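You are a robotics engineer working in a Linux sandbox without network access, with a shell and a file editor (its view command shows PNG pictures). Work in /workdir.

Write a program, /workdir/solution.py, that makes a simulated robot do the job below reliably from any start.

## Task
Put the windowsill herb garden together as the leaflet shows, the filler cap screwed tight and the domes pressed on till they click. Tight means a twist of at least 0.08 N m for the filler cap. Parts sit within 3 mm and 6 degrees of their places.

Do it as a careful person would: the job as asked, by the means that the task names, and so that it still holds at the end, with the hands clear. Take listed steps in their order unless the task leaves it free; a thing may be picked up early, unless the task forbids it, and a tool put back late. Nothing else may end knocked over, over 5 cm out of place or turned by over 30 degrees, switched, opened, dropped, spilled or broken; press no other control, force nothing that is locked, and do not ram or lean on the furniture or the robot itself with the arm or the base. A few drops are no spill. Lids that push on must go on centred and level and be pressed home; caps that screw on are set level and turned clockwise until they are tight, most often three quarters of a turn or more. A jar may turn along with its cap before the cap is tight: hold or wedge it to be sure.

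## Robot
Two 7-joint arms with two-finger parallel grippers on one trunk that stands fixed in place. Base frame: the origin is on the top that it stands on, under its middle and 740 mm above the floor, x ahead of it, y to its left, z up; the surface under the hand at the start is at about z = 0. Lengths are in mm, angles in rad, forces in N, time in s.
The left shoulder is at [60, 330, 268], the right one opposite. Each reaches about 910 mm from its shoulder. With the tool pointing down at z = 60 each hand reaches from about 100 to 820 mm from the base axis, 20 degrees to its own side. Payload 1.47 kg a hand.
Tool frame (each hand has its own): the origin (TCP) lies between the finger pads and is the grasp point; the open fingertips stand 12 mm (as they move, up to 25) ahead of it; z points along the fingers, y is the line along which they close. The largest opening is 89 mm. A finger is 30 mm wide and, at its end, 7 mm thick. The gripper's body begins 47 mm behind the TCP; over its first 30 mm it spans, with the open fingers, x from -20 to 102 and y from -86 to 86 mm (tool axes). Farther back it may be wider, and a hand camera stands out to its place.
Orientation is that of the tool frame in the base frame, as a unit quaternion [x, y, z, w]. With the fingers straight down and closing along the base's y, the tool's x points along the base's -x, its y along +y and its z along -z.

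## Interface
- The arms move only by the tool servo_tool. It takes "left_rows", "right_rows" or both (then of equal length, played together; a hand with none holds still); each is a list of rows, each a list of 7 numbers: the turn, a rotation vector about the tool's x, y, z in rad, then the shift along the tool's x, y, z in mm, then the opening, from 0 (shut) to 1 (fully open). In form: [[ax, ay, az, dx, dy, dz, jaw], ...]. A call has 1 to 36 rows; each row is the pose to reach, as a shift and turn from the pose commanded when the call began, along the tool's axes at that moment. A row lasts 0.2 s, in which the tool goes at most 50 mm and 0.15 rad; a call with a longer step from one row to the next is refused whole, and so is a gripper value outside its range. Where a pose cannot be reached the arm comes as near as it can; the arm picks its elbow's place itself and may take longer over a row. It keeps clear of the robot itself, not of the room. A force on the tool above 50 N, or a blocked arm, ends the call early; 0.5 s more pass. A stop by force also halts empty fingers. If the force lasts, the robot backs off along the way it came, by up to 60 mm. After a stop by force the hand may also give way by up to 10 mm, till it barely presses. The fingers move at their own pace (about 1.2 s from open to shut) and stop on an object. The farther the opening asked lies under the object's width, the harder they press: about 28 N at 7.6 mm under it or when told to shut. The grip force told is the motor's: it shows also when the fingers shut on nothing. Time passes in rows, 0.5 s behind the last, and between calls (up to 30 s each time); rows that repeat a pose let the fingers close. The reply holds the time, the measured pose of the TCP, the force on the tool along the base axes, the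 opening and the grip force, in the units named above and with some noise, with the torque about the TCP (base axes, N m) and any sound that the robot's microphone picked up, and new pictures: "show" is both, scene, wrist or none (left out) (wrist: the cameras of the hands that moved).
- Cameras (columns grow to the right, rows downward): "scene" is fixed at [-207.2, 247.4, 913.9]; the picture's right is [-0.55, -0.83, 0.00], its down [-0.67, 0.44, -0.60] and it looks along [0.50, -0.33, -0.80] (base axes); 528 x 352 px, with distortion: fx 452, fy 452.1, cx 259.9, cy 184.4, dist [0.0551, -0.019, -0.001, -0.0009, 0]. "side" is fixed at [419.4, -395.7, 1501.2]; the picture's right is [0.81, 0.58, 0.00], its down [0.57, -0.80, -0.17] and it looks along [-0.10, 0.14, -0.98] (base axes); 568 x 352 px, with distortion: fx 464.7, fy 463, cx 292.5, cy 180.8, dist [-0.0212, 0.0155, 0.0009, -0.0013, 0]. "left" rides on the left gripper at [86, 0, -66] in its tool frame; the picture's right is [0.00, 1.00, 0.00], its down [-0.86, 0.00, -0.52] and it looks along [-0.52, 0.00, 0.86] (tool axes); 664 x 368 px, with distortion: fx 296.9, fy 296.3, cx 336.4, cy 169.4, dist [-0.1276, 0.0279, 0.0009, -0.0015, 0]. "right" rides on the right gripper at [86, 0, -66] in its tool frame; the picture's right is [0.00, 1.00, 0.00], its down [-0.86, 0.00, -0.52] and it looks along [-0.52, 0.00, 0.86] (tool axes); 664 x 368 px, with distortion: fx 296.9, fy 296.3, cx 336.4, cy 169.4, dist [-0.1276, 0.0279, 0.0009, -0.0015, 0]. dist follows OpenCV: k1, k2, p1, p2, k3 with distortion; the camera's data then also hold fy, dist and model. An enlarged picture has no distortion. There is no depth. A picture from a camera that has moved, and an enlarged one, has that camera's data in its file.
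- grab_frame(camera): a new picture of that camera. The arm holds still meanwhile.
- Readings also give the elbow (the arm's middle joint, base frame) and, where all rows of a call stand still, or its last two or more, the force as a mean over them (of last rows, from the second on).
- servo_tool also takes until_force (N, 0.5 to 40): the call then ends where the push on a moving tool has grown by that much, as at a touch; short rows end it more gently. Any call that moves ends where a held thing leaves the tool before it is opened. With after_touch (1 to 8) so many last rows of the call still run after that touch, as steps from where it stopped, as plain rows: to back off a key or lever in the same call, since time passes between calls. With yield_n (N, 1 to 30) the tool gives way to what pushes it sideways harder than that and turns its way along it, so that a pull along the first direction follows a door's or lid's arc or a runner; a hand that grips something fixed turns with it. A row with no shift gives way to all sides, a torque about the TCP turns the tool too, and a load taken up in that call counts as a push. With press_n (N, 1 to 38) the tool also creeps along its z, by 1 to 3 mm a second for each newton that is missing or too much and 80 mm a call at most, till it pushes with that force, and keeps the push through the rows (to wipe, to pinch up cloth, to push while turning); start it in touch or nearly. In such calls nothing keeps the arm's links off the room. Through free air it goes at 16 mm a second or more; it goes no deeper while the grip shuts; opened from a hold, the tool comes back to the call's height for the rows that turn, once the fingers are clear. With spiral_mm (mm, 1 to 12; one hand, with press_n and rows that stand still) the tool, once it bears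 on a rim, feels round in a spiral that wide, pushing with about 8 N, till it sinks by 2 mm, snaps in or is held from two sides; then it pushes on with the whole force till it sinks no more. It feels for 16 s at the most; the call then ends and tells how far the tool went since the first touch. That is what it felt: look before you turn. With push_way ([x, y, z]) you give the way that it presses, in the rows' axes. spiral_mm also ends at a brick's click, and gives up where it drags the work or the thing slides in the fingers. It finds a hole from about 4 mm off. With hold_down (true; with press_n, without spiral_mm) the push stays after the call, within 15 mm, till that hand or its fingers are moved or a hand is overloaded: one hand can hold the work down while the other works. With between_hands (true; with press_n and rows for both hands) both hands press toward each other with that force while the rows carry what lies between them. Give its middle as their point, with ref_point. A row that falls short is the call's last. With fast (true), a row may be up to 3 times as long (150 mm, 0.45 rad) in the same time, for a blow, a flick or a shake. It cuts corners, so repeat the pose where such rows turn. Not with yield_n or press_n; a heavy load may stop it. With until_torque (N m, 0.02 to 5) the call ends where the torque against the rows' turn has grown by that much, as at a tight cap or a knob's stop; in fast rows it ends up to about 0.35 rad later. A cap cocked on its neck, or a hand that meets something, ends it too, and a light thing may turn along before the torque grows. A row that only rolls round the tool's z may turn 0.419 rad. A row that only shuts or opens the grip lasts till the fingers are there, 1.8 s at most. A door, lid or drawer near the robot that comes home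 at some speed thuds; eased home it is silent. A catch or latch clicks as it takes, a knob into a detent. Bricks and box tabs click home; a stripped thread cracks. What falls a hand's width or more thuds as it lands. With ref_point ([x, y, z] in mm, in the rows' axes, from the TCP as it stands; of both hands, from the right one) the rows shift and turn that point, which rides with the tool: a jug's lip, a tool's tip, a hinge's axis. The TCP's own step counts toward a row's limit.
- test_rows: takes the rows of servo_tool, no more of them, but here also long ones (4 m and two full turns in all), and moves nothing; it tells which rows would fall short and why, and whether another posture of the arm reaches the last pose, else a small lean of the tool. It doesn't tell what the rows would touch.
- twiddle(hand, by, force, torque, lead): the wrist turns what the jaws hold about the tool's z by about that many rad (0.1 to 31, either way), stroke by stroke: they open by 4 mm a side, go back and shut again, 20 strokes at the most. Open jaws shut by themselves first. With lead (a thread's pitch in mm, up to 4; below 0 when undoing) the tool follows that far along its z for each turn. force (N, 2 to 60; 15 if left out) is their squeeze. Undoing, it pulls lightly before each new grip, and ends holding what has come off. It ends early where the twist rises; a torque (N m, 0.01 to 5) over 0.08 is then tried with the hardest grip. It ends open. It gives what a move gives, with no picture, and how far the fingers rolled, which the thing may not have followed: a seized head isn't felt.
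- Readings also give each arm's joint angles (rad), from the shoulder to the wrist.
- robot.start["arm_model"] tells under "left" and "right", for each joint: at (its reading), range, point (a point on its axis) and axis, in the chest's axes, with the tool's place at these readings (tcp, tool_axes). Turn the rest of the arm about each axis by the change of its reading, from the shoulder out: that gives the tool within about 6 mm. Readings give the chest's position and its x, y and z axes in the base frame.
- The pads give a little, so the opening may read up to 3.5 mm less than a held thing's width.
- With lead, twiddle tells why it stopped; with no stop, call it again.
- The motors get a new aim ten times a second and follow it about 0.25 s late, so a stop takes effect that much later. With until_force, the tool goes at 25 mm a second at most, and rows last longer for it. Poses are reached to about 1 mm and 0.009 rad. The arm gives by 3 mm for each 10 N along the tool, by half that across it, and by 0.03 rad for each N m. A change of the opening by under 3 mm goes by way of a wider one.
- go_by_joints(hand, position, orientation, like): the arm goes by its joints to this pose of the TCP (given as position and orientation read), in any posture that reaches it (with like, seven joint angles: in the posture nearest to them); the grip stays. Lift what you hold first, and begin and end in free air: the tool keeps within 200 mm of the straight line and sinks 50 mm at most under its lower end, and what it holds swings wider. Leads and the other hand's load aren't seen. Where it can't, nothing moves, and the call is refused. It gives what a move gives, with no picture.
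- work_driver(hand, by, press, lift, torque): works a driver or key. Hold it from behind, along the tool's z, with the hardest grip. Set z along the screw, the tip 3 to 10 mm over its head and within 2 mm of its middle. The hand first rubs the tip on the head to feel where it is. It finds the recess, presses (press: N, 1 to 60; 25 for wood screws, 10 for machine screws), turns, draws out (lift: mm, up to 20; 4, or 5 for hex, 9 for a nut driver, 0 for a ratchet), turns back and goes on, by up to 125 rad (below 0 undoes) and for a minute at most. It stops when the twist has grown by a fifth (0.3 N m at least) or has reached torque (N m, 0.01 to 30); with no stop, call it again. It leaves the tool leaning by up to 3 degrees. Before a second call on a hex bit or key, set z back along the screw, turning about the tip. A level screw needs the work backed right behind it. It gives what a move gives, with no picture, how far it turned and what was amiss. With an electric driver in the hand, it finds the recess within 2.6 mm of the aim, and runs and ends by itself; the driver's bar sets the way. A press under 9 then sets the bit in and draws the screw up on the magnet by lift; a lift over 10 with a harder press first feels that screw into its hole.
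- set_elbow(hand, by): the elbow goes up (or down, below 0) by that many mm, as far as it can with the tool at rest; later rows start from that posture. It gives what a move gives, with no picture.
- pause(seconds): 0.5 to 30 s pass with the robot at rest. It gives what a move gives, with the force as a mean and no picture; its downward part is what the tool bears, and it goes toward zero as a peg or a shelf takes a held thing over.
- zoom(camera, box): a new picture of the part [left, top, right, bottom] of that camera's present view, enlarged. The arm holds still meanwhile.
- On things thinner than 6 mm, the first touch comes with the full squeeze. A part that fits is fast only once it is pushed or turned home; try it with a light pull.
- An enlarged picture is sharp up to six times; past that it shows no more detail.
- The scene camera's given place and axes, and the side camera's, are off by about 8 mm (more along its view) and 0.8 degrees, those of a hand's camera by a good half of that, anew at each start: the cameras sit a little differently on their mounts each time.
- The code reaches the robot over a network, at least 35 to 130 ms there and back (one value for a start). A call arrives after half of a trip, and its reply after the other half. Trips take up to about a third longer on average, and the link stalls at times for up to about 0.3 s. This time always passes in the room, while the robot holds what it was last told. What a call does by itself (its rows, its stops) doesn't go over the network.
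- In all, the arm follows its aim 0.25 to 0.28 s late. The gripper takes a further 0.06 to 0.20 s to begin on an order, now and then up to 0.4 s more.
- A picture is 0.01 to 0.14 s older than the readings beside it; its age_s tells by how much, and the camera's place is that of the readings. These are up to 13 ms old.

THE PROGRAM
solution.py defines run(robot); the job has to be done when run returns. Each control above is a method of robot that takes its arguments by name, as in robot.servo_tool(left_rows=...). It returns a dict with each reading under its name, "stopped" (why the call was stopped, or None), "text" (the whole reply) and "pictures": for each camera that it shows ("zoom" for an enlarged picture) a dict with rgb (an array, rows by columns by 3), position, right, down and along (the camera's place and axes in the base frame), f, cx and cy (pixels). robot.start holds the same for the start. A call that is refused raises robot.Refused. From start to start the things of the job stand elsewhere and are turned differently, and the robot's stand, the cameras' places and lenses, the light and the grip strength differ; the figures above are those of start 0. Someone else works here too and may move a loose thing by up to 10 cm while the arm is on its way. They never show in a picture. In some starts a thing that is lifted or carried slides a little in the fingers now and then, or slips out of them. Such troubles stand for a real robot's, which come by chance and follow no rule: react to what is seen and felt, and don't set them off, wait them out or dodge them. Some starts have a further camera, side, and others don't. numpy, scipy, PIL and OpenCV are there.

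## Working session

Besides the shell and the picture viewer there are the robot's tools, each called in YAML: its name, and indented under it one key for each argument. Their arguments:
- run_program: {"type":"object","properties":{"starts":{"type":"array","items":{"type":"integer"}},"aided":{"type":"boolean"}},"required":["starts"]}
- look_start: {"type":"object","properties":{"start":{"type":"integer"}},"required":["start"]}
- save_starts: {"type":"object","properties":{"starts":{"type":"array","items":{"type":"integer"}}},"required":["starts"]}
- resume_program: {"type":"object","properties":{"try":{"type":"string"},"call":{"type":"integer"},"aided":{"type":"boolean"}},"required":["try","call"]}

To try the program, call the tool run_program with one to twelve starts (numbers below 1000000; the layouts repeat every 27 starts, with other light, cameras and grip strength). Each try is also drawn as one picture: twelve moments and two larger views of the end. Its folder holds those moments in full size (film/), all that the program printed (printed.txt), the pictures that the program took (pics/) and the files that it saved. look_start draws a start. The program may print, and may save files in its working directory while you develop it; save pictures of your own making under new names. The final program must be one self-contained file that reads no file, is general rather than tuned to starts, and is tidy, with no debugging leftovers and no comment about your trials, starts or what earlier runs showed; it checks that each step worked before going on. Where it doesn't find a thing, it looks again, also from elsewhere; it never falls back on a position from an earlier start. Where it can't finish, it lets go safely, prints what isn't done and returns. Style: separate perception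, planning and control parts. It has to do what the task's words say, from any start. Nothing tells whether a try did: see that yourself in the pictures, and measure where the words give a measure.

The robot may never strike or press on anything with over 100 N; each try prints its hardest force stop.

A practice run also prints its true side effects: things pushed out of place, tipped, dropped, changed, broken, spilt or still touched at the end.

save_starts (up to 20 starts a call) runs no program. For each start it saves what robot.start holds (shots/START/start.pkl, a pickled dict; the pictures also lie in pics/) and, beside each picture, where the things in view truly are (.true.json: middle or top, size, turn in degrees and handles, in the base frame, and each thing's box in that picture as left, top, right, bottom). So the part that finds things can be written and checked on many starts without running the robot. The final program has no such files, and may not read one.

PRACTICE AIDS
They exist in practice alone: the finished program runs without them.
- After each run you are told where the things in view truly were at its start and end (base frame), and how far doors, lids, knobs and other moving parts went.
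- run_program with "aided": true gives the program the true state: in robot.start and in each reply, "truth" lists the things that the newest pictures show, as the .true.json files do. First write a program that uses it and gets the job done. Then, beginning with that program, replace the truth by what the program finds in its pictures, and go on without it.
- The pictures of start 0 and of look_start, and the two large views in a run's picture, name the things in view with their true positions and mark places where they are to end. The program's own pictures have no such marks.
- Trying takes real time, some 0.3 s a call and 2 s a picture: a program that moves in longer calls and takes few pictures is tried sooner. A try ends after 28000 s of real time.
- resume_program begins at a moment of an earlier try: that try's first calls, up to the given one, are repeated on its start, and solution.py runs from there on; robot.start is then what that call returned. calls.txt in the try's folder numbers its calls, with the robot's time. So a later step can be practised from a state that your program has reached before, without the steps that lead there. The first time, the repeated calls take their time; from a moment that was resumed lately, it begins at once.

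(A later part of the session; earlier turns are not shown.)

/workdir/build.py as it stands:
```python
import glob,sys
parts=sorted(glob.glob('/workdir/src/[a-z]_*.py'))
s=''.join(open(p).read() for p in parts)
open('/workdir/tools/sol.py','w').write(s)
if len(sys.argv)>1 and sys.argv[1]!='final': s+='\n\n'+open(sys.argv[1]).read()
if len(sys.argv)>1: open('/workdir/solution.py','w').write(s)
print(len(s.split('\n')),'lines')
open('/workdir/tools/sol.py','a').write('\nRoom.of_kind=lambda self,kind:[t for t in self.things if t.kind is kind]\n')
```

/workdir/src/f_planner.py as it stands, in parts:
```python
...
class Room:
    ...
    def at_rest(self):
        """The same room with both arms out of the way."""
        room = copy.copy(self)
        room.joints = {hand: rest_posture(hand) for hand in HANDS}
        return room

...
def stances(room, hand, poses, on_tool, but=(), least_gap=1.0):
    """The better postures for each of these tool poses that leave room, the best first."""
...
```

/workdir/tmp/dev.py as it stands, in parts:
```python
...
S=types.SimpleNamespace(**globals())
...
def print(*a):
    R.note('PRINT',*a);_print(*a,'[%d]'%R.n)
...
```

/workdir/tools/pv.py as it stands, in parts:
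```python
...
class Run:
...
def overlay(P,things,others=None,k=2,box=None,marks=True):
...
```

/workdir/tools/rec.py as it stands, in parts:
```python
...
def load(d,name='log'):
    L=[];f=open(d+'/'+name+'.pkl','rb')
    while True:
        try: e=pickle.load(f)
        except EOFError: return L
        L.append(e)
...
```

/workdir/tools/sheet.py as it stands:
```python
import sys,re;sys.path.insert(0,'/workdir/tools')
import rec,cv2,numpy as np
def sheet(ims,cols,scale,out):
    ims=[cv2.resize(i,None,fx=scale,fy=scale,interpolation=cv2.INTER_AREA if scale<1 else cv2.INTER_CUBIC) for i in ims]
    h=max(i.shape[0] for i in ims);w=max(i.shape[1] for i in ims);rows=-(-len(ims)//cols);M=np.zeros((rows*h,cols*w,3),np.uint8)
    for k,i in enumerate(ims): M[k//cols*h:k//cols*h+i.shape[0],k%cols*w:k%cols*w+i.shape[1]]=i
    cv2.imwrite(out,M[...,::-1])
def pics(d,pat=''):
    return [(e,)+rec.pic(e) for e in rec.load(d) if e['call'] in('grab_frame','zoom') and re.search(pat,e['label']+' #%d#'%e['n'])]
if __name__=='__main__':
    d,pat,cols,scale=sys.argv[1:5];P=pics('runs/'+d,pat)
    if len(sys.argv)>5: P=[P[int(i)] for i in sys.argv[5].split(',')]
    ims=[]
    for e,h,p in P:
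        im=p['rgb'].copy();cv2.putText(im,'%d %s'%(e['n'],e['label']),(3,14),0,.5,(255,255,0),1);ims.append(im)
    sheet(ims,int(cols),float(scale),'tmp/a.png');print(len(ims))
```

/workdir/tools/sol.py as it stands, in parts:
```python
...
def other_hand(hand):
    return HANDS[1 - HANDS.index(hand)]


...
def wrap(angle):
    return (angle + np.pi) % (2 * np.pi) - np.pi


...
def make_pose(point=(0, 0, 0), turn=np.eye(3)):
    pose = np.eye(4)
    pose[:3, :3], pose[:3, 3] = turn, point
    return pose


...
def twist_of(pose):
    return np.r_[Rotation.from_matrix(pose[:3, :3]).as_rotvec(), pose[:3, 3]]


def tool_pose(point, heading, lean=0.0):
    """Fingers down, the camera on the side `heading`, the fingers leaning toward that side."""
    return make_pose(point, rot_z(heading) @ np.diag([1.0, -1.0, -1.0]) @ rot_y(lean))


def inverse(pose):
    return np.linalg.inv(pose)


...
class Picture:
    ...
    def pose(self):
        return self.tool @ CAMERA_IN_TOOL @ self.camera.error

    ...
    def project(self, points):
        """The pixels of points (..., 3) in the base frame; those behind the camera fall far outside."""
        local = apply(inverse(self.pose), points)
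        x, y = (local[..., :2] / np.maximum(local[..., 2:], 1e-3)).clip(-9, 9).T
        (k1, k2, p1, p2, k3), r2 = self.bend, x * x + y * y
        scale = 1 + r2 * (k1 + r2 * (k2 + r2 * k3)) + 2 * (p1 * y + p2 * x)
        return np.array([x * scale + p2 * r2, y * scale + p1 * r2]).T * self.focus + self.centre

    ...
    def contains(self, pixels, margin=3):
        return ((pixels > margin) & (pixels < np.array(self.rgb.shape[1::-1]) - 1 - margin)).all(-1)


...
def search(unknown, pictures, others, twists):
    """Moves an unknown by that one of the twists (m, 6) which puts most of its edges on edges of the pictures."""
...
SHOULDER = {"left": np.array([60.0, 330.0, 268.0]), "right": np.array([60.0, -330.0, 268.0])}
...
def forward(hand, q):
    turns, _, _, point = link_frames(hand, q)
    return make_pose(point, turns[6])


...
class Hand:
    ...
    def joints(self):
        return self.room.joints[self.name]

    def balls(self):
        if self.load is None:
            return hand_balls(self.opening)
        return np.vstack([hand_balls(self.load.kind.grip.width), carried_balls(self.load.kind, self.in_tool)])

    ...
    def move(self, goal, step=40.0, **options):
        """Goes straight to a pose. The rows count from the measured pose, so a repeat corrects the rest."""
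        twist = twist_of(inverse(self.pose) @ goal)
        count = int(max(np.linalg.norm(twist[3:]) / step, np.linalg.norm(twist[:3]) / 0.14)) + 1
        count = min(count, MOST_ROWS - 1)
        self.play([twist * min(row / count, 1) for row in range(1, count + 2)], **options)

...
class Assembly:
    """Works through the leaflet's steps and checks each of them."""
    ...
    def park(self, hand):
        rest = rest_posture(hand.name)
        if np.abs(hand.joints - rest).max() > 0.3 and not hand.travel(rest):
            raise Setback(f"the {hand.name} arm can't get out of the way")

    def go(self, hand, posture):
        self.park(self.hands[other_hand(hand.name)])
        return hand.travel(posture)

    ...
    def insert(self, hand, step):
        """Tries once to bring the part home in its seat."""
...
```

```bash
cd /workdir && for s in 4 6 13; do echo START $s; grep -B9 -A1 "isn't in the fingers" runs/014_start$s/trace.txt | cut -c1-200; done; echo START 7; grep -B5 "isn't in the fingers" runs/014_start7/trace.txt | cut -c1-200 | head -14
```

```text
START 4
392 servo l 632.6 [461.7, 28.3, 61.6] F [0.3, -0.3, 0.2] T [0.0, -0.02, -0.03] gap 68.1 rows2 [0.0, -0.0, -0.0, 0.14, -1.57, 6.71, 0.76]  
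393 servo l 634.9 [461.7, 29.2, 30.0] F [0.4, -0.2, 0.2] T [0.03, 0.01, -0.01] gap 68.1 rows8 [-0.01, 0.0, -0.0, -0.13, 0.72, 31.6, 0.76] {'until_force': 5} 
394 servo l 636.1 [461.2, 27.8, 30.2] F [0.0, 0.5, 0.0] T [0.02, 0.02, -0.01] gap 68.1 rows2 [0.0, -0.0, 0.0, 0.67, 0.76, -0.0, 0.76] {'until_force': 5} 
395 servo l 638.8 [461.3, 27.8, 30.1] F [-0.9, 0.2, 2.5] T [0.05, 0.0, 0.02] gap 50.5 rows1 [0.0, 0.0, 0.0, 0.0, 0.0, 0.0, 0.0]  
396 servo l 640.2 [461.0, 27.8, 63.9] F [0.1, 0.5, 0.6] T [-0.03, 0.02, 0.0] gap 50.5 rows4 [0.0, 0.0, 0.0, -0.0, 0.0, -35.0, 0.0]  
397 servo l 641.4 [461.0, 28.0, 142.1] F [-0.3, -0.1, -0.1] T [0.03, 0.01, 0.01] gap 50.5 rows3 [0.0, 0.0, 0.0, 0.08, -0.29, -76.7, 0.0]  
398 pic left pick dome
   > held d[-0.  -0.  -0.2] p-0.1 dome 0.71/86 err [-0.1  0.6  0.7] tilt 0.1/0
399 go_by l 644.0 [277.5, -237.8, 210.3] F [-0.8, 0.7, -0.1] T [-0.01, 0.03, -0.01] gap 0.1 dq0.04  ['stopped (left hand): the held thing left the tool; the commanded pose is now the measured one']
PRINT Setback: the dome isn't in the fingers.
== search_for dome
START 6
159 servo l 307.2 [318.0, 374.3, 56.6] F [0.0, 0.7, 0.1] T [0.0, -0.02, 0.0] gap 68.0 rows2 [0.01, -0.0, -0.01, 0.04, -2.0, 0.29, 0.76] {'until_force': 5} 
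160 servo l 308.2 [319.0, 373.7, 58.0] F [0.1, -0.3, 0.0] T [-0.03, 0.01, 0.03] gap 68.0 rows2 [-0.0, 0.0, 0.0, 0.56, 1.14, -0.9, 0.76] {'until_force': 5} 
161 servo l 310.2 [318.9, 373.7, 58.1] F [-0.3, 0.2, 0.6] T [0.03, 0.01, 0.03] gap 52.0 rows1 [0.0, 0.0, 0.0, 0.0, 0.0, 0.0, 0.0]  
162 servo l 311.6 [318.2, 373.1, 94.0] F [0.6, -1.5, -0.4] T [0.0, 0.0, -0.02] gap 52.0 rows4 [0.0, 0.0, 0.0, 0.01, -0.07, -35.0, 0.0]  
163 servo l 312.9 [317.9, 374.5, 166.1] F [-0.1, 0.2, -0.9] T [-0.01, 0.02, -0.01] gap 52.0 rows3 [0.0, 0.0, 0.0, 0.85, -0.54, -73.4, 0.0]  
164 pic left pick basket
   > held d[-0.1 -0.  -0.2] p-0.0 basket 0.94/70 err [-0.5 -0.6 -0.3] tilt 0.2/0
165 go_by l 315.6 [393.5, 139.6, 206.9] F [-1.2, -0.2, -0.2] T [0.0, 0.02, 0.0] gap 52.0 dq0.02  
166 go_by l 317.7 [233.7, -151.5, 193.6] F [-0.5, 0.1, -0.4] T [0.02, -0.04, -0.01] gap 0.0 dq0.04  ['heard: thud', 'stopped (left hand): the held thing left the tool; the commanded pose is now the me
PRINT Setback: the basket isn't in the fingers.
== search_for basket
START 13
393 servo r 611.8 [88.5, 231.8, 105.1] F [-0.3, 0.2, -0.1] T [-0.01, -0.01, -0.02] gap 68.1 rows3 [0.0, 0.0, -0.0, 17.04, 0.21, 39.6, 0.76]  ["right hand out of reach, approached as far as the arm can
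394 servo r 612.5 [88.5, 231.8, 105.1] F [0.1, 0.1, 0.5] T [-0.02, 0.01, 0.01] gap 68.1 rows3 [0.0, 0.0, -0.0, 17.04, 0.21, 39.6, 0.76]  ["right hand out of reach, approached as far as the arm can: ro
395 servo r 613.3 [88.5, 231.8, 105.1] F [0.1, -0.7, 0.9] T [-0.03, 0.0, 0.02] gap 68.1 rows3 [0.0, 0.0, -0.0, 17.04, 0.21, 39.6, 0.76]  ["right hand out of reach, approached as far as the arm can: ro
396 servo r 614.0 [88.5, 231.8, 105.1] F [0.6, 1.0, 1.3] T [0.04, -0.04, 0.0] gap 68.1 rows16 [0.0, 0.0, -0.0, 28.25, 0.2, 66.04, 0.76] {'until_force': 5} ["right hand out of reach, approached as far 
397 servo r 614.8 [88.5, 231.8, 105.1] F [-1.1, -0.3, -0.6] T [-0.01, 0.02, 0.01] gap 68.1 rows3 [0.0, 0.0, -0.0, 28.25, 0.2, 66.04, 0.76] {'until_force': 5} ["right hand out of reach, approached as f
398 servo r 615.6 [88.5, 231.8, 105.1] F [-0.1, 0.6, 0.2] T [-0.01, -0.01, 0.01] gap 68.1 rows3 [0.0, 0.0, -0.0, 28.25, 0.2, 66.04, 0.76] {'until_force': 5} ["right hand out of reach, approached as fa
399 servo r 616.3 [88.5, 231.8, 105.1] F [-0.1, 0.2, 0.3] T [0.02, -0.01, 0.06] gap 68.1 rows3 [0.0, 0.0, -0.0, 28.25, 0.2, 66.04, 0.76] {'until_force': 5} ["right hand out of reach, approached as far
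400 servo r 617.1 [88.5, 231.8, 105.1] F [-0.3, 0.0, 0.2] T [-0.02, 0.01, -0.02] gap 68.1 rows3 [0.0, 0.0, -0.0, 28.25, 0.2, 66.04, 0.76] {'until_force': 5} ["right hand out of reach, approached as fa
401 servo r 618.9 [88.5, 231.8, 105.0] F [-0.5, 0.3, -0.1] T [0.03, 0.0, -0.01] gap 0.0 rows1 [0.0, 0.0, 0.0, 0.0, 0.0, 0.0, 0.0]  
PRINT Setback: the dome isn't in the fingers.
402 servo r 620.2 [88.0, 231.6, 140.2] F [-0.1, 0.2, 0.1] T [-0.01, 0.02, 0.01] gap 0.0 rows4 [-0.0, 0.0, 0.0, -13.66, 0.02, -32.22, 0.0]  
START 7
434 servo r 781.6 [160.0, -269.1, 107.8] F [-0.6, 0.3, 0.0] T [0.0, -0.01, -0.02] gap 68.1 rows3 [-0.0, 0.0, -0.0, 29.29, 0.55, 68.53, 0.76] {'until_force': 5} ["right hand out of reach, approached as
435 servo r 782.4 [160.0, -269.1, 107.8] F [-0.1, 0.5, 0.1] T [-0.01, 0.0, 0.0] gap 68.1 rows3 [-0.0, 0.0, -0.0, 29.29, 0.55, 68.53, 0.76] {'until_force': 5} ["right hand out of reach, approached as f
436 servo r 783.3 [160.0, -269.1, 107.8] F [0.6, -0.1, 0.3] T [-0.03, -0.02, -0.01] gap 68.1 rows3 [-0.0, 0.0, -0.0, 29.29, 0.55, 68.53, 0.76] {'until_force': 5} ["right hand out of reach, approached 
437 servo r 784.1 [160.0, -269.1, 107.8] F [-0.4, -0.7, 0.2] T [-0.01, 0.04, -0.01] gap 68.1 rows3 [-0.0, 0.0, -0.0, 29.29, 0.55, 68.53, 0.76] {'until_force': 5} ["right hand out of reach, approached 
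438 servo r 786.0 [160.0, -269.3, 107.0] F [0.2, -0.3, -0.8] T [0.0, 0.03, 0.01] gap 0.0 rows1 [0.0, 0.0, 0.0, 0.0, 0.0, 0.0, 0.0]  
PRINT Setback: the dome isn't in the fingers.
--
464 servo r 822.0 [160.3, -269.4, 107.4] F [0.6, 0.8, -0.2] T [0.02, 0.01, -0.01] gap 67.9 rows3 [-0.0, -0.0, -0.0, 29.19, 0.23, 68.03, 0.76] {'until_force': 5} ["right hand out of reach, approached a
465 servo r 822.9 [160.3, -269.4, 107.4] F [0.4, -0.6, -0.7] T [-0.01, 0.02, -0.02] gap 67.9 rows3 [-0.0, -0.0, -0.0, 29.23, 0.33, 68.12, 0.76] {'until_force': 5} ["right hand out of reach, approached
466 servo r 823.7 [160.3, -269.4, 107.4] F [0.2, -0.4, -0.2] T [0.03, 0.04, 0.01] gap 67.9 rows3 [-0.0, -0.0, -0.0, 29.23, 0.33, 68.12, 0.76] {'until_force': 5} ["right hand out of reach, approached a
467 servo r 824.5 [160.3, -269.4, 107.4] F [0.0, 0.9, 0.1] T [-0.01, 0.02, -0.03] gap 67.9 rows3 [-0.0, -0.0, -0.0, 29.23, 0.33, 68.12, 0.76] {'until_force': 5} ["right hand out of reach, approached a
468 servo r 826.4 [160.3, -269.4, 107.3] F [-0.4, -0.4, -0.5] T [-0.02, 0.0, 0.02] gap 0.0 rows1 [0.0, 0.0, 0.0, 0.0, 0.0, 0.0, 0.0]  
PRINT Setback: the dome isn't in the fingers.
--
```

```bash
cd /workdir && for d in runs/013_start* runs/014_start*; do echo $d $(stat -c %y $d/heights.pkl | cut -c12-19) $(stat -c %y $d/trace.txt | cut -c12-19); done; rm -rf runs/014_start3/pics; cat > tmp/meet.py <<'E'
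import sys,glob,re;sys.path.insert(0,'tools')
import rec,numpy as np,sol as S,pickle
from scipy.spatial.transform import Rotation as Ro
np.set_printoptions(precision=2,suppress=True,linewidth=200)
seen=[];out=[]
for d in sorted(glob.glob('runs/01[0-9]_start*')):
    try: f=open(d+'/log.pkl','rb')
    except: continue
    for i in range(900):
        try: e=pickle.load(f)
        except Exception: break
        r=e['reply'];m=re.search(r'(left|right) hand out of reach.*',r.get('text',''))
        if m:
            h=m.group(1);q=np.array(r[h+'_joint angles'])
            if any(h==a and abs(q-b).max()<.15 for a,b in seen): continue
            seen.append((h,q));T=S.forward(h,q);why=re.findall(r'row \d+: ([^;)]*)',m.group(0))
            o=min(S.HANDS,key=lambda k:np.linalg.norm(T[:2,3]-S.SHOULDER[k][:2]));v=S.SHOULDER[o][:2]-T[:2,3]
            print(d[5:],e['n'],h[0],o[0],'r %.0f z %.0f'%(np.linalg.norm(v),T[2,3]),'head %.2f'%S.wrap(np.arctan2(T[1,0],T[0,0])-np.arctan2(v[1],v[0])),'tilt %.2f'%np.arccos(-T[2,2]),T[:2,3].round(),q,set(why))
E
python3 tmp/meet.py | cut -c1-200; grep -h 'out of reach' runs/014_start7/trace.txt | head -1;  python3 - <<'E'
import sys,re;sys.path.insert(0,'/workdir/tools')
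import rec
print([e['reply']['text'][:600] for e in rec.load('/workdir/runs/014_start7') if e['n']==434])
E
grep -ho 'REFUSED go_by_joints [a-z ,;:]*' runs/013*/trace.txt runs/014_start{1,4,6,7,8,9,10,11,13}/trace.txt | sort | uniq -c
```

```text
runs/013_start0 21:57:21 22:20:00
runs/013_start18 21:56:57 22:19:47
runs/013_start2 21:56:59 22:19:03
runs/013_start4 21:57:02 22:07:23
runs/013_start5 21:57:12 22:21:40
runs/013_start8 21:57:23 22:09:05
runs/014_start1 22:36:00 22:51:26
runs/014_start10 22:35:42 22:52:39
runs/014_start11 22:35:55 22:58:54
runs/014_start13 22:35:53 22:54:43
runs/014_start3 22:35:59 06:20:20
runs/014_start4 22:34:46 22:58:27
runs/014_start6 22:35:36 22:55:28
runs/014_start7 22:34:58 22:55:26
runs/014_start8 22:35:46 22:53:34
runs/014_start9 22:35:13 22:54:51
010_start0 48 l r r 219 z 114 head 1.06 tilt 0.31 [ 128. -122.] [ 1.96  0.4  -0.61  1.91  0.26  1.23  0.38] {'the arm would meet the other arm'}
010_start0 78 l r r 213 z 848 head 0.75 tilt 1.93 [-145. -272.] [ 1.7   0.23  0.14  1.11 -0.52 -0.14  0.83] {"the arm would meet the robot's body"}
010_start0 95 l r r 170 z 184 head -2.05 tilt 0.01 [ 181. -211.] [ 0.64  0.46  0.85  1.74 -0.39  1.13 -2.8 ] {'the arm would meet the other arm'}
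010_start0 207 l r r 227 z 309 head 0.32 tilt 0.01 [ 186. -141.] [ 1.29  0.03  0.02  1.78  0.01  1.33 -0.54] {'the arm would meet the other arm'}
010_start0 236 l l r 146 z 201 head -1.75 tilt 0.07 [191. 396.] [-0.59 -1.42  0.02  2.98  0.08  1.54  1.27] {"the arm would meet the robot's body"}
010_start19 40 r l r 165 z 203 head -2.77 tilt 0.09 [205. 251.] [ 0.86  0.48  0.55  1.55 -0.18  1.14  1.55] {'the arm would meet the other arm'}
010_start19 73 r l r 186 z 220 head -0.65 tilt 0.04 [245. 343.] [ 1.29  0.95  0.02  0.64  0.02  1.51 -1.26] {'the arm would meet the other arm'}
010_start19 83 r l r 169 z 192 head 2.57 tilt 0.01 [188. 219.] [ 1.45  0.35 -0.13  1.7   0.05  1.1   2.59] {'the arm would meet the other arm'}
010_start19 120 r l r 179 z 384 head 0.30 tilt 0.49 [236. 364.] [ 0.98  0.58  0.49  1.03 -0.11  1.11 -2.32] {'the arm would meet the other arm'}
010_start19 159 r r r 142 z 186 head -2.25 tilt 0.04 [ 158. -432.] [-1.23 -0.65  0.24  2.71 -2.96 -1.04  1.93] {"the arm would meet the robot's body"}
010_start5 63 r l r 170 z 151 head 0.94 tilt 0.00 [186. 217.] [ 1.26  0.38  0.09  1.77 -0.04  0.99 -1.98] {'the arm would meet the other arm'}
011_start12 46 r l r 227 z 173 head -0.21 tilt 0.01 [237. 187.] [ 1.28  0.3  -0.04  1.81  0.    1.02 -1.01] {'the arm would meet the other arm'}
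011_start3 89 r r r 143 z 91 head -1.91 tilt 0.00 [ 203. -322.] [ 0.37 -0.37 -0.24  2.84  3.   -0.67  2.11] {"the arm would meet the robot's body"}
011_start3 95 r r r 143 z 93 head -0.60 tilt 0.01 [ 203. -323.] [ 0.83 -0.46 -0.56  2.86  2.78 -0.72  1.14] {"the arm would meet the robot's body"}
011_start3 131 r r r 142 z 88 head -1.70 tilt 0.01 [ 202. -322.] [ 0.47 -0.38 -0.32  2.85  2.96 -0.66  1.96] {"the arm would meet the robot's body"}
011_start4 337 r r r 139 z 182 head 2.69 tilt 0.07 [ 197. -308.] [ 0.81 -0.73 -0.31  2.76  2.85 -1.05 -2.15] {"the arm would meet the robot's body"}
011_start5 68 r r r 139 z 140 head -3.11 tilt 0.06 [  63. -191.] [ 2.35 -0.7  -0.45  2.85  2.75 -0.93 -2.5 ] {"the arm would meet the robot's body"}
011_start5 75 r r r 133 z 207 head 3.08 tilt 0.05 [  60. -197.] [ 2.71 -0.94 -0.5   2.74  2.68 -1.28 -2.13] {"the arm would meet the robot's body"}
011_start7 63 l r r 156 z 99 head 0.28 tilt 0.40 [ 199. -260.] [ 0.79  0.86  0.64  1.32 -0.13  1.26 -1.09] {'the arm would meet the other arm'}
011_start7 427 l r r 180 z 149 head 0.87 tilt 0.30 [ 194. -209.] [ 1.03  0.21  0.29  2.14 -0.    0.5  -0.22] {'the arm would meet the other arm'}
011_start7 434 l r r 164 z 119 head 0.52 tilt 0.35 [ 161. -201.] [ 0.73  0.4   0.58  1.98  0.19  0.79 -0.61] {'the arm would meet the other arm'}
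012_start2 59 l r r 205 z 76 head -0.87 tilt 0.01 [ 242. -234.] [ 1.12  0.58  0.16  1.71 -0.12  0.85 -2.19] {"the arm can't take that pose from this posture"}
013_start2 441 l r r 237 z 208 head 0.35 tilt 0.01 [ 262. -206.] [ 1.09  0.37  0.14  1.62 -0.05  1.16 -1.  ] {'the arm would meet the other arm'}
014_start11 245 r l r 155 z 185 head 2.76 tilt 0.39 [205. 275.] [0.7  0.46 0.65 1.76 0.04 0.76 1.99] {'the arm would meet the other arm'}
014_start11 273 r l r 162 z 185 head -3.06 tilt 0.35 [214. 278.] [ 0.7   0.64  0.69  1.48 -0.05  1.08  1.55] {'the arm would meet the other arm'}
014_start13 390 r l r 103 z 105 head -2.64 tilt 0.40 [ 89. 232.] [0.83 0.41 0.64 2.09 0.18 0.48 2.04] {"the arm would meet the robot's body"}
014_start3 90 r r r 142 z 91 head 1.33 tilt 0.01 [ 202. -323.] [ 0.62 -0.41 -0.41  2.85  2.88 -0.68 -0.94] {"the arm would meet the robot's body"}
014_start3 105 r r r 143 z 90 head 1.24 tilt 0.01 [ 203. -322.] [ 0.7  -0.41 -0.45  2.85  2.85 -0.69 -0.78] {"the arm would meet the robot's body"}
014_start3 345 r r r 142 z 91 head 1.22 tilt 0.02 [ 201. -321.] [ 0.81 -0.46 -0.5   2.88  2.77 -0.7  -0.63] {"the arm would meet the robot's body"}
014_start7 349 l r r 139 z 152 head -2.86 tilt 0.36 [ 178. -256.] [1.29 0.32 0.04 1.96 0.31 0.57 1.96] {'the arm would meet the other arm'}
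014_start7 353 l r r 129 z 150 head -2.41 tilt 0.40 [ 169. -261.] [1.29 0.31 0.07 2.01 0.31 0.47 2.4 ] {'the arm would meet the other arm'}
014_start7 369 l r r 157 z 175 head -2.16 tilt 0.45 [ 207. -277.] [-2.28 -0.36 -2.68  1.94  0.08  0.47  2.54] {'the arm would meet the other arm'}
014_start7 404 l r r 134 z 139 head -2.34 tilt 0.39 [ 177. -265.] [-1.06 -0.5   2.32  1.92  0.89  0.68  2.04] {'the arm would meet the other arm'}
014_start7 427 r r r 117 z 108 head -2.12 tilt 0.40 [ 160. -269.] [ 2.58  0.78 -1.92  2.77 -2.69 -0.97  1.73] {"the arm would meet the robot's body"}
014_start8 397 l r r 222 z 205 head 0.64 tilt 0.01 [ 238. -198.] [ 1.11  0.31  0.15  1.71 -0.04  1.12 -0.59] {'the arm would meet the other arm'}
014_start9 388 r r r 168 z 103 head 1.68 tilt 0.00 [  83. -164.] [-2.19  1.32 -2.46  3.16  0.68  1.31  0.98] {"the arm would meet the robot's body"}
349 servo l 566.2 [177.1, -256.2, 152.2] F [0.0, 0.1, -0.6] T [0.01, 0.02, 0.01] gap 67.9 rows5 [-0.02, -0.04, -0.45, -16.42, -4.21, 14.45, 0.76]  ['left hand out of reach, approached as far as the arm can: row 1 (row 1: the arm would meet the other arm; short by 5.0 mm and 0.105 rad)']
['time: 781.6\nleft_position: [100.4, 749.6, 378.2]\nleft_orientation: [0.74, 0.673, 0.001, 0.002]\nleft_force: [-0.5, 0.2, -0.6]\nleft_torque: [-0.01, 0.01, 0.0]\nleft_finger_gap: 67.9\nleft_grasp_force: 0.0\nleft_joint angles: [-1.518, -0.178, 0.037, 1.801, 0.01, 1.518, -0.005]\nleft_elbow: [62.5, 330.2, 567.1]\nright_position: [160.0, -269.1, 107.8]\nright_orientation: [0.694, 0.692, -0.141, 0.141]\nright_force: [-0.6, 0.3, 0.0]\nright_torque: [0.0, -0.01, -0.02]\nright_finger_gap: 68.1\nright_grasp_force: 0.1\nright_joint angles: [2.58, 0.782, -1.918, 2.765, -2.691, -0.969, 1.728]\nright_elbow: [-79.5, -185']
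    119 REFUSED go_by_joints it found no way there; nothing moved 
```

```bash
cd /workdir && cat > tmp/lie0.py <<'E'
import sys;sys.path.insert(0,'tools')
from pv import *
ims=[]
for s,name,n0 in((4,'dome',399),(6,'basket',166)):
    R=Run('014_start%d'%s);c=[]
    for P in R.P:
        if P.n>n0 and P.n<n0+45:
            t=[t for t in P.truth if name in t['name'] and t['tilt']>20]
            if t:
                px=P.project(np.array([t[0]['centre']],float))[0]
                if P.contains(px[None],45)[0]: c.append((P,px,t[0]))
    print(c[0][2])
    for P,px,t in c[:4]: ims.append(overlay(P,[],k=4,box=[px[0]-40,px[1]-40,px[0]+40,px[1]+40],marks=False))
    ims+=[ims[0]*0]*(-len(ims)%4)
sheet(ims,4,1,'tmp/a.png')
E
python3 tmp/lie0.py
```

```text
{'name': 'dome', 'centre': [377.0, -216.0, 24.0], 'size': [51.0, 48.0, 36.0], 'yaw': 54.0, 'tilt': 114, 'foot_top_z': [-15.0, 63.0]}
{'name': 'plant basket', 'centre': [405.0, 13.0, 23.0], 'size': [52.0, 49.0, 49.0], 'yaw': 45.0, 'tilt': 76, 'foot_top_z': [-11.0, 57.0]}
```

View /workdir/tmp/a.png

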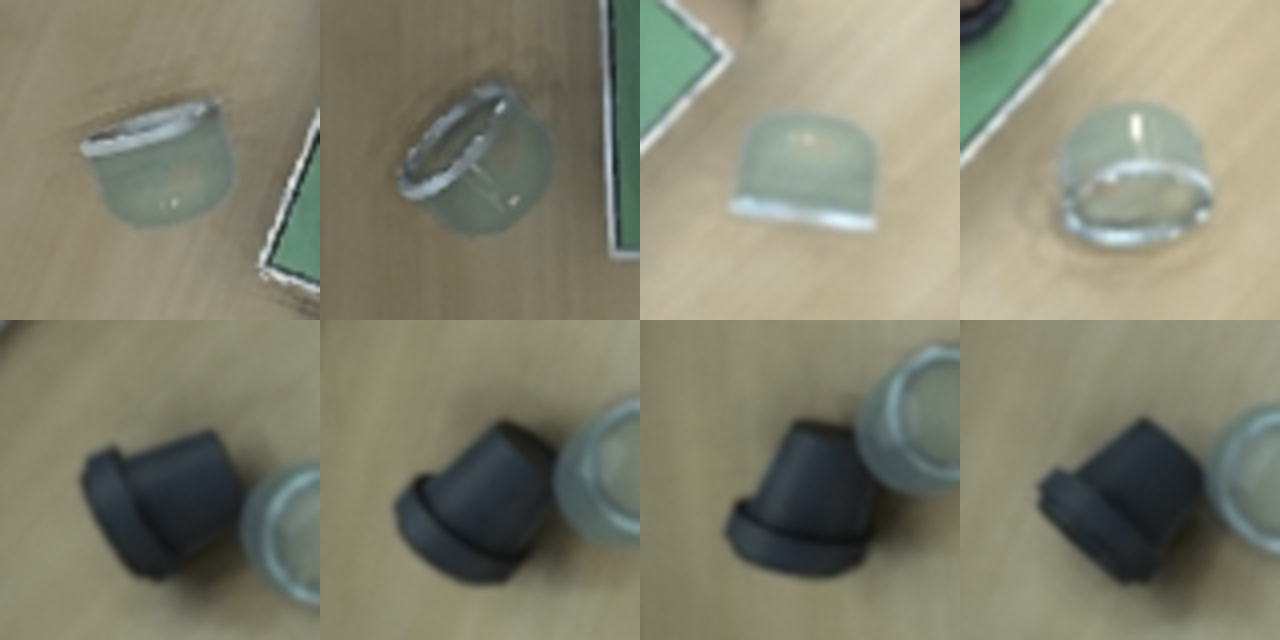

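```bash
cd /workdir && cat > tmp/probe2.py <<'E'
import pickle,re,time
def run(robot):
    A=Assembly(robot);room=A.room;out=[];t0=time.time()
    L,R=A.hands['left'],A.hands['right']
    for hand in (L,R): hand.move(make_pose(np.clip(hand.pose[:3, 3], [-1e3, -1e3, 340], [430, 1e3, 1e3]), hand.pose[:3, :3]))
    A.park(R);A.park(L)
    def goto(hand,pose,sign):
        st=[s for s in stances(room.at_rest(),hand.name,[pose],hand.balls()) if s.joints[5]*sign>0]
        return any(A.go(hand,s.joints) for s in st[:2])
    def probe(tag,hand,centre,phi,z,head,lean,op,r0):
        u=np.array([np.cos(phi),np.sin(phi),0])
        at=lambda r,zz:tool_pose(np.r_[centre,zz]+r*u,phi+np.pi+head,lean)
        rows=[[*map(float,twist_of(inverse(hand.pose)@p)),op/89] for p in (at(r0,z),at(30,z))]
        try: r=robot.test_rows(**{hand.name+'_rows':rows})
        except robot.Refused as e: r={'text':'REF '+str(e)}
        out.append((tag,hand.name,centre,phi,z,head,lean,op,hand.joints.copy(),room.joints[other_hand(hand.name)].copy(),{k:v for k,v in r.items() if k!='pictures'}))
        if len(out)<3: print(r['text'][-400:],list(r))
    heads=np.arange(8)*np.pi/4
    for tag,hand,centre,phis,sign,r0 in(('own',L,SHOULDER['left'][:2],(0.,),-1,260),('other',R,SHOULDER['left'][:2],(-1.6,-.9,-.3),1,300),('pole',R,np.zeros(2),(-.7,0.),1,240)):
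        for phi in phis:
            for head in heads:
                if time.time()-t0>900: break
                if not goto(hand,tool_pose(np.r_[centre+r0*np.array([np.cos(phi),np.sin(phi)]),330],phi+np.pi+head),sign): print('no',tag,phi,head);continue
                for z in (30,90,150,220):
                    for lean,op in ((0,68),(.4,68),(.8,68))+(((0,30),) if tag=='own' else ()): probe(tag,hand,centre,phi,z,head,lean,op,r0)
                pickle.dump(out,open('probe.pkl','wb'))
E
python3 build.py tmp/probe2.py
```

```text
1860 lines
```

run_program:
  starts: [10]
  aided: true

```text
start 10: the program ran to its end; ended at 252 s after 671 calls; force stops 0; side effects: none; picture: runs/015_start10/film.png
truly, at the start (base frame, mm): garden tank middle [123.0, -607.0, 30.0], turned 0.0 degrees; garden deck middle [447.0, -472.0, 10.0], turned -88.0 degrees; plant basket middle [185.0, 0.0, 25.0], turned -89.0 degrees; seedling plug middle [298.0, -96.0, 33.0], turned -114.0 degrees; plant basket middle [291.0, -476.0, 25.0], turned 91.0 degrees; seedling plug middle [491.0, -27.0, 33.0], turned 152.0 degrees; plant basket middle [81.0, -127.0, 25.0], turned 96.0 degrees; seedling plug middle [285.0, -228.0, 33.0], turned 16.0 degrees; water gauge middle [346.0, -727.0, 46.0], turned -79.0 degrees; lamp post middle [415.0, -714.0, 90.0], turned -79.0 degrees; lamp bar middle [379.0, -827.0, 13.0], turned -180.0 degrees; filler cap middle [331.0, -595.0, 8.0], turned 5.0 degrees; dome middle [142.0, -487.0, 18.0], turned 13.0 degrees; dome middle [161.0, -405.0, 18.0], turned -30.0 degrees; dome middle [461.0, -226.0, 18.0], turned -84.0 degrees; door panel middle [362.0, 130.0, 72.0], turned -90.0 degrees
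truly, at the end (base frame, mm): garden tank middle [123.0, -607.0, 30.0], turned 0.0 degrees; garden deck middle [447.0, -472.0, 10.0], turned -88.0 degrees; plant basket middle [185.0, 0.0, 25.0], turned -89.0 degrees; seedling plug middle [298.0, -96.0, 33.0], turned -114.0 degrees; plant basket middle [291.0, -476.0, 25.0], turned 91.0 degrees; seedling plug middle [491.0, -27.0, 33.0], turned 152.0 degrees; plant basket middle [81.0, -127.0, 25.0], turned 96.0 degrees; seedling plug middle [285.0, -228.0, 33.0], turned 16.0 degrees; water gauge middle [346.0, -727.0, 46.0], turned -79.0 degrees; lamp post middle [415.0, -714.0, 90.0], turned -79.0 degrees; lamp bar middle [379.0, -827.0, 13.0], turned -180.0 degrees; filler cap middle [331.0, -595.0, 8.0], turned 5.0 degrees; dome middle [142.0, -487.0, 18.0], turned 13.0 degrees; dome middle [161.0, -405.0, 18.0], turned -30.0 degrees; dome middle [461.0, -226.0, 18.0], turned -84.0 degrees; door panel middle [268.0, 130.0, 72.0], turned -90.0 degrees
left hand would fall short: row 2 (row 2: the arm would meet the robot's body; short by 153.0 mm and 0.0 rad; no clear posture reaches the last pose from here) ['stopped', 'text', 'left hand would fall short', 'truth', 'pictures']
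left hand would fall short: row 2 (row 2: the arm would meet the robot's body; short by 111.0 mm and 0.0 rad; no clear posture reaches the last pose from here) ['stopped', 'text', 'left hand would fall short', 'truth', 'pictures']
no other -1.6 1.5707963267948966
```

```bash
cd /workdir; cat > tmp/pr2.py <<'E'
import pickle,re,numpy as np,collections
D=pickle.load(open('runs/015_start10/probe.pkl','rb'));T=collections.defaultdict(dict)
B=[]
for tag,h,c,phi,z,head,lean,op,q,qo,r in D:
    m=re.findall(r'row (\d): ([^;]*); short by ([\d.]+) mm and ([\d.]+)',r['text']);v='   ?  '
    if m:
        row,why,d,a=m[-1];v='%4.0f%s%s'%(30+float(d),'o' if 'other' in why else 'b' if 'body' in why else 'i' if 'itself' in why else 'x','*' if len(m)>1 or float(a)>.02 else ' ')
        if len(m)==1 and float(a)<.02 and ('other' in why or 'body' in why): B.append((tag,h,c,phi,z,head,lean,op,q,qo,30+float(d),why))
    T[tag,phi,lean,op,z][round(head/np.pi*4)]=v
pickle.dump(B,open('tmp/bound.pkl','wb'))
for k in sorted(T):
    if k[0]=='own' or k[2]<.5 and k[1] in(-.9,-.7,-.3): print('%-5s %4.1f lean %.1f op %d z %3d'%k,' '.join(T[k].get(i,'      ') for i in range(8)))
E
python3 tmp/pr2.py
```

```text
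other -0.9 lean 0.0 op 68 z  30  176b   128o   162b   126o   123o   131o   161b   124o 
other -0.9 lean 0.0 op 68 z  90  175b   161o   161o   161o   161o   161o   161o   161o 
other -0.9 lean 0.0 op 68 z 150  185o   163o   161o   161o   161o   161o   163o   186o 
other -0.9 lean 0.0 op 68 z 220  189o   178o   171o   171o   175o   179o   178o   200o 
other -0.9 lean 0.4 op 68 z  30  134b   122b   163b   220o   226o   158o   154b   114b 
other -0.9 lean 0.4 op 68 z  90  134o   127b   154o   225o   249o   155o   145b   117b 
other -0.9 lean 0.4 op 68 z 150  156o   124o   157o   223o   261o   173o   150o   160o 
other -0.9 lean 0.4 op 68 z 220  187o   158o   189o   212o   232o   202o   152o   176o 
other -0.3 lean 0.0 op 68 z  30  181b   173o   176o   175o   175o   175o   175o   175o 
other -0.3 lean 0.0 op 68 z  90  178o   178o   184o   178o   178o   178o   186o   178o 
other -0.3 lean 0.0 op 68 z 150  235o   183o   195o   186o   193o   182o   196o   192o 
other -0.3 lean 0.0 op 68 z 220  249o   190o   222o   190o   197o   189o   224o   196o 
other -0.3 lean 0.4 op 68 z  30  138b   126o    84x*  244o   273o   171o   163b   124b 
other -0.3 lean 0.4 op 68 z  90  158o   131o   102x*  244o   278o   214o   154b   144o 
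other -0.3 lean 0.4 op 68 z 150  203o    74x*  142x*  233o   267o   220o   164o   189o 
other -0.3 lean 0.4 op 68 z 220  204o   112x*  123x*   54x*  242o   220o   207o   190o 
own    0.0 lean 0.0 op 30 z  30  183b   156b   168b   129b   129b   165b   168b   133b 
own    0.0 lean 0.0 op 30 z  90  174b   145b   167b   128b   122b   138b   160b   128b 
own    0.0 lean 0.0 op 30 z 150  175b   180b   167b   123b   132b   142b   148b   124b 
own    0.0 lean 0.0 op 30 z 220  172b   154b   155b   120b   123b   132b   161b   125b 
own    0.0 lean 0.0 op 68 z  30  183b   156b   168b   129b   129b   165b   168b   133b 
own    0.0 lean 0.0 op 68 z  90  174b   145b   167b   128b   122b   138b   160b   128b 
own    0.0 lean 0.0 op 68 z 150  175b   180b   167b   123b   132b   142b   148b   124b 
own    0.0 lean 0.0 op 68 z 220  172b   154b   155b   120b   123b   132b   161b   125b 
own    0.0 lean 0.4 op 68 z  30  141b   124b   167b   156b   215b   233b   167b   126b 
own    0.0 lean 0.4 op 68 z  90  126b   129b   159b   160b   197b   191b   156b   131b 
own    0.0 lean 0.4 op 68 z 150  139b   121b   157b   158b   174b   157b   147b   117b 
own    0.0 lean 0.4 op 68 z 220  109b   116x   145b   142b   164b   154b   159b   108b 
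own    0.0 lean 0.8 op 68 z  30   93b   128b   157b   181b    89b*  213b   157b   129b 
own    0.0 lean 0.8 op 68 z  90   85b   128b   147b   168b    70b*  253b   144b   129b 
own    0.0 lean 0.8 op 68 z 150   99b   134b   154b   183b    40b*  237b   141b   117b 
own    0.0 lean 0.8 op 68 z 220   35x*  120b   142b   171b   207b   191b   154b   103b 
pole  -0.7 lean 0.0 op 68 z  30  131b    93b   118b    94b    72b    93b   118b    95b 
pole  -0.7 lean 0.0 op 68 z  90  114b    66b    96b    69b    61b    66b    94b    70b 
pole  -0.7 lean 0.0 op 68 z 150   99b     ?     77b    50b    48b    44b    76b    50b 
pole  -0.7 lean 0.0 op 68 z 220   65b    41b    50b    45b     ?      ?     50b    45b 
pole  -0.7 lean 0.4 op 68 z  30   77b    95b   114b   103b   122b    61b*  117x*   92x*
pole  -0.7 lean 0.4 op 68 z  90   65b    73b    93b    79b   101b    79b    76x*   50x*
pole  -0.7 lean 0.4 op 68 z 150   50b    40b    70b    73b    88b    67b    38x    55b 
pole  -0.7 lean 0.4 op 68 z 220    ?      ?     49b    67b    63b    57b    71b    46b 
```

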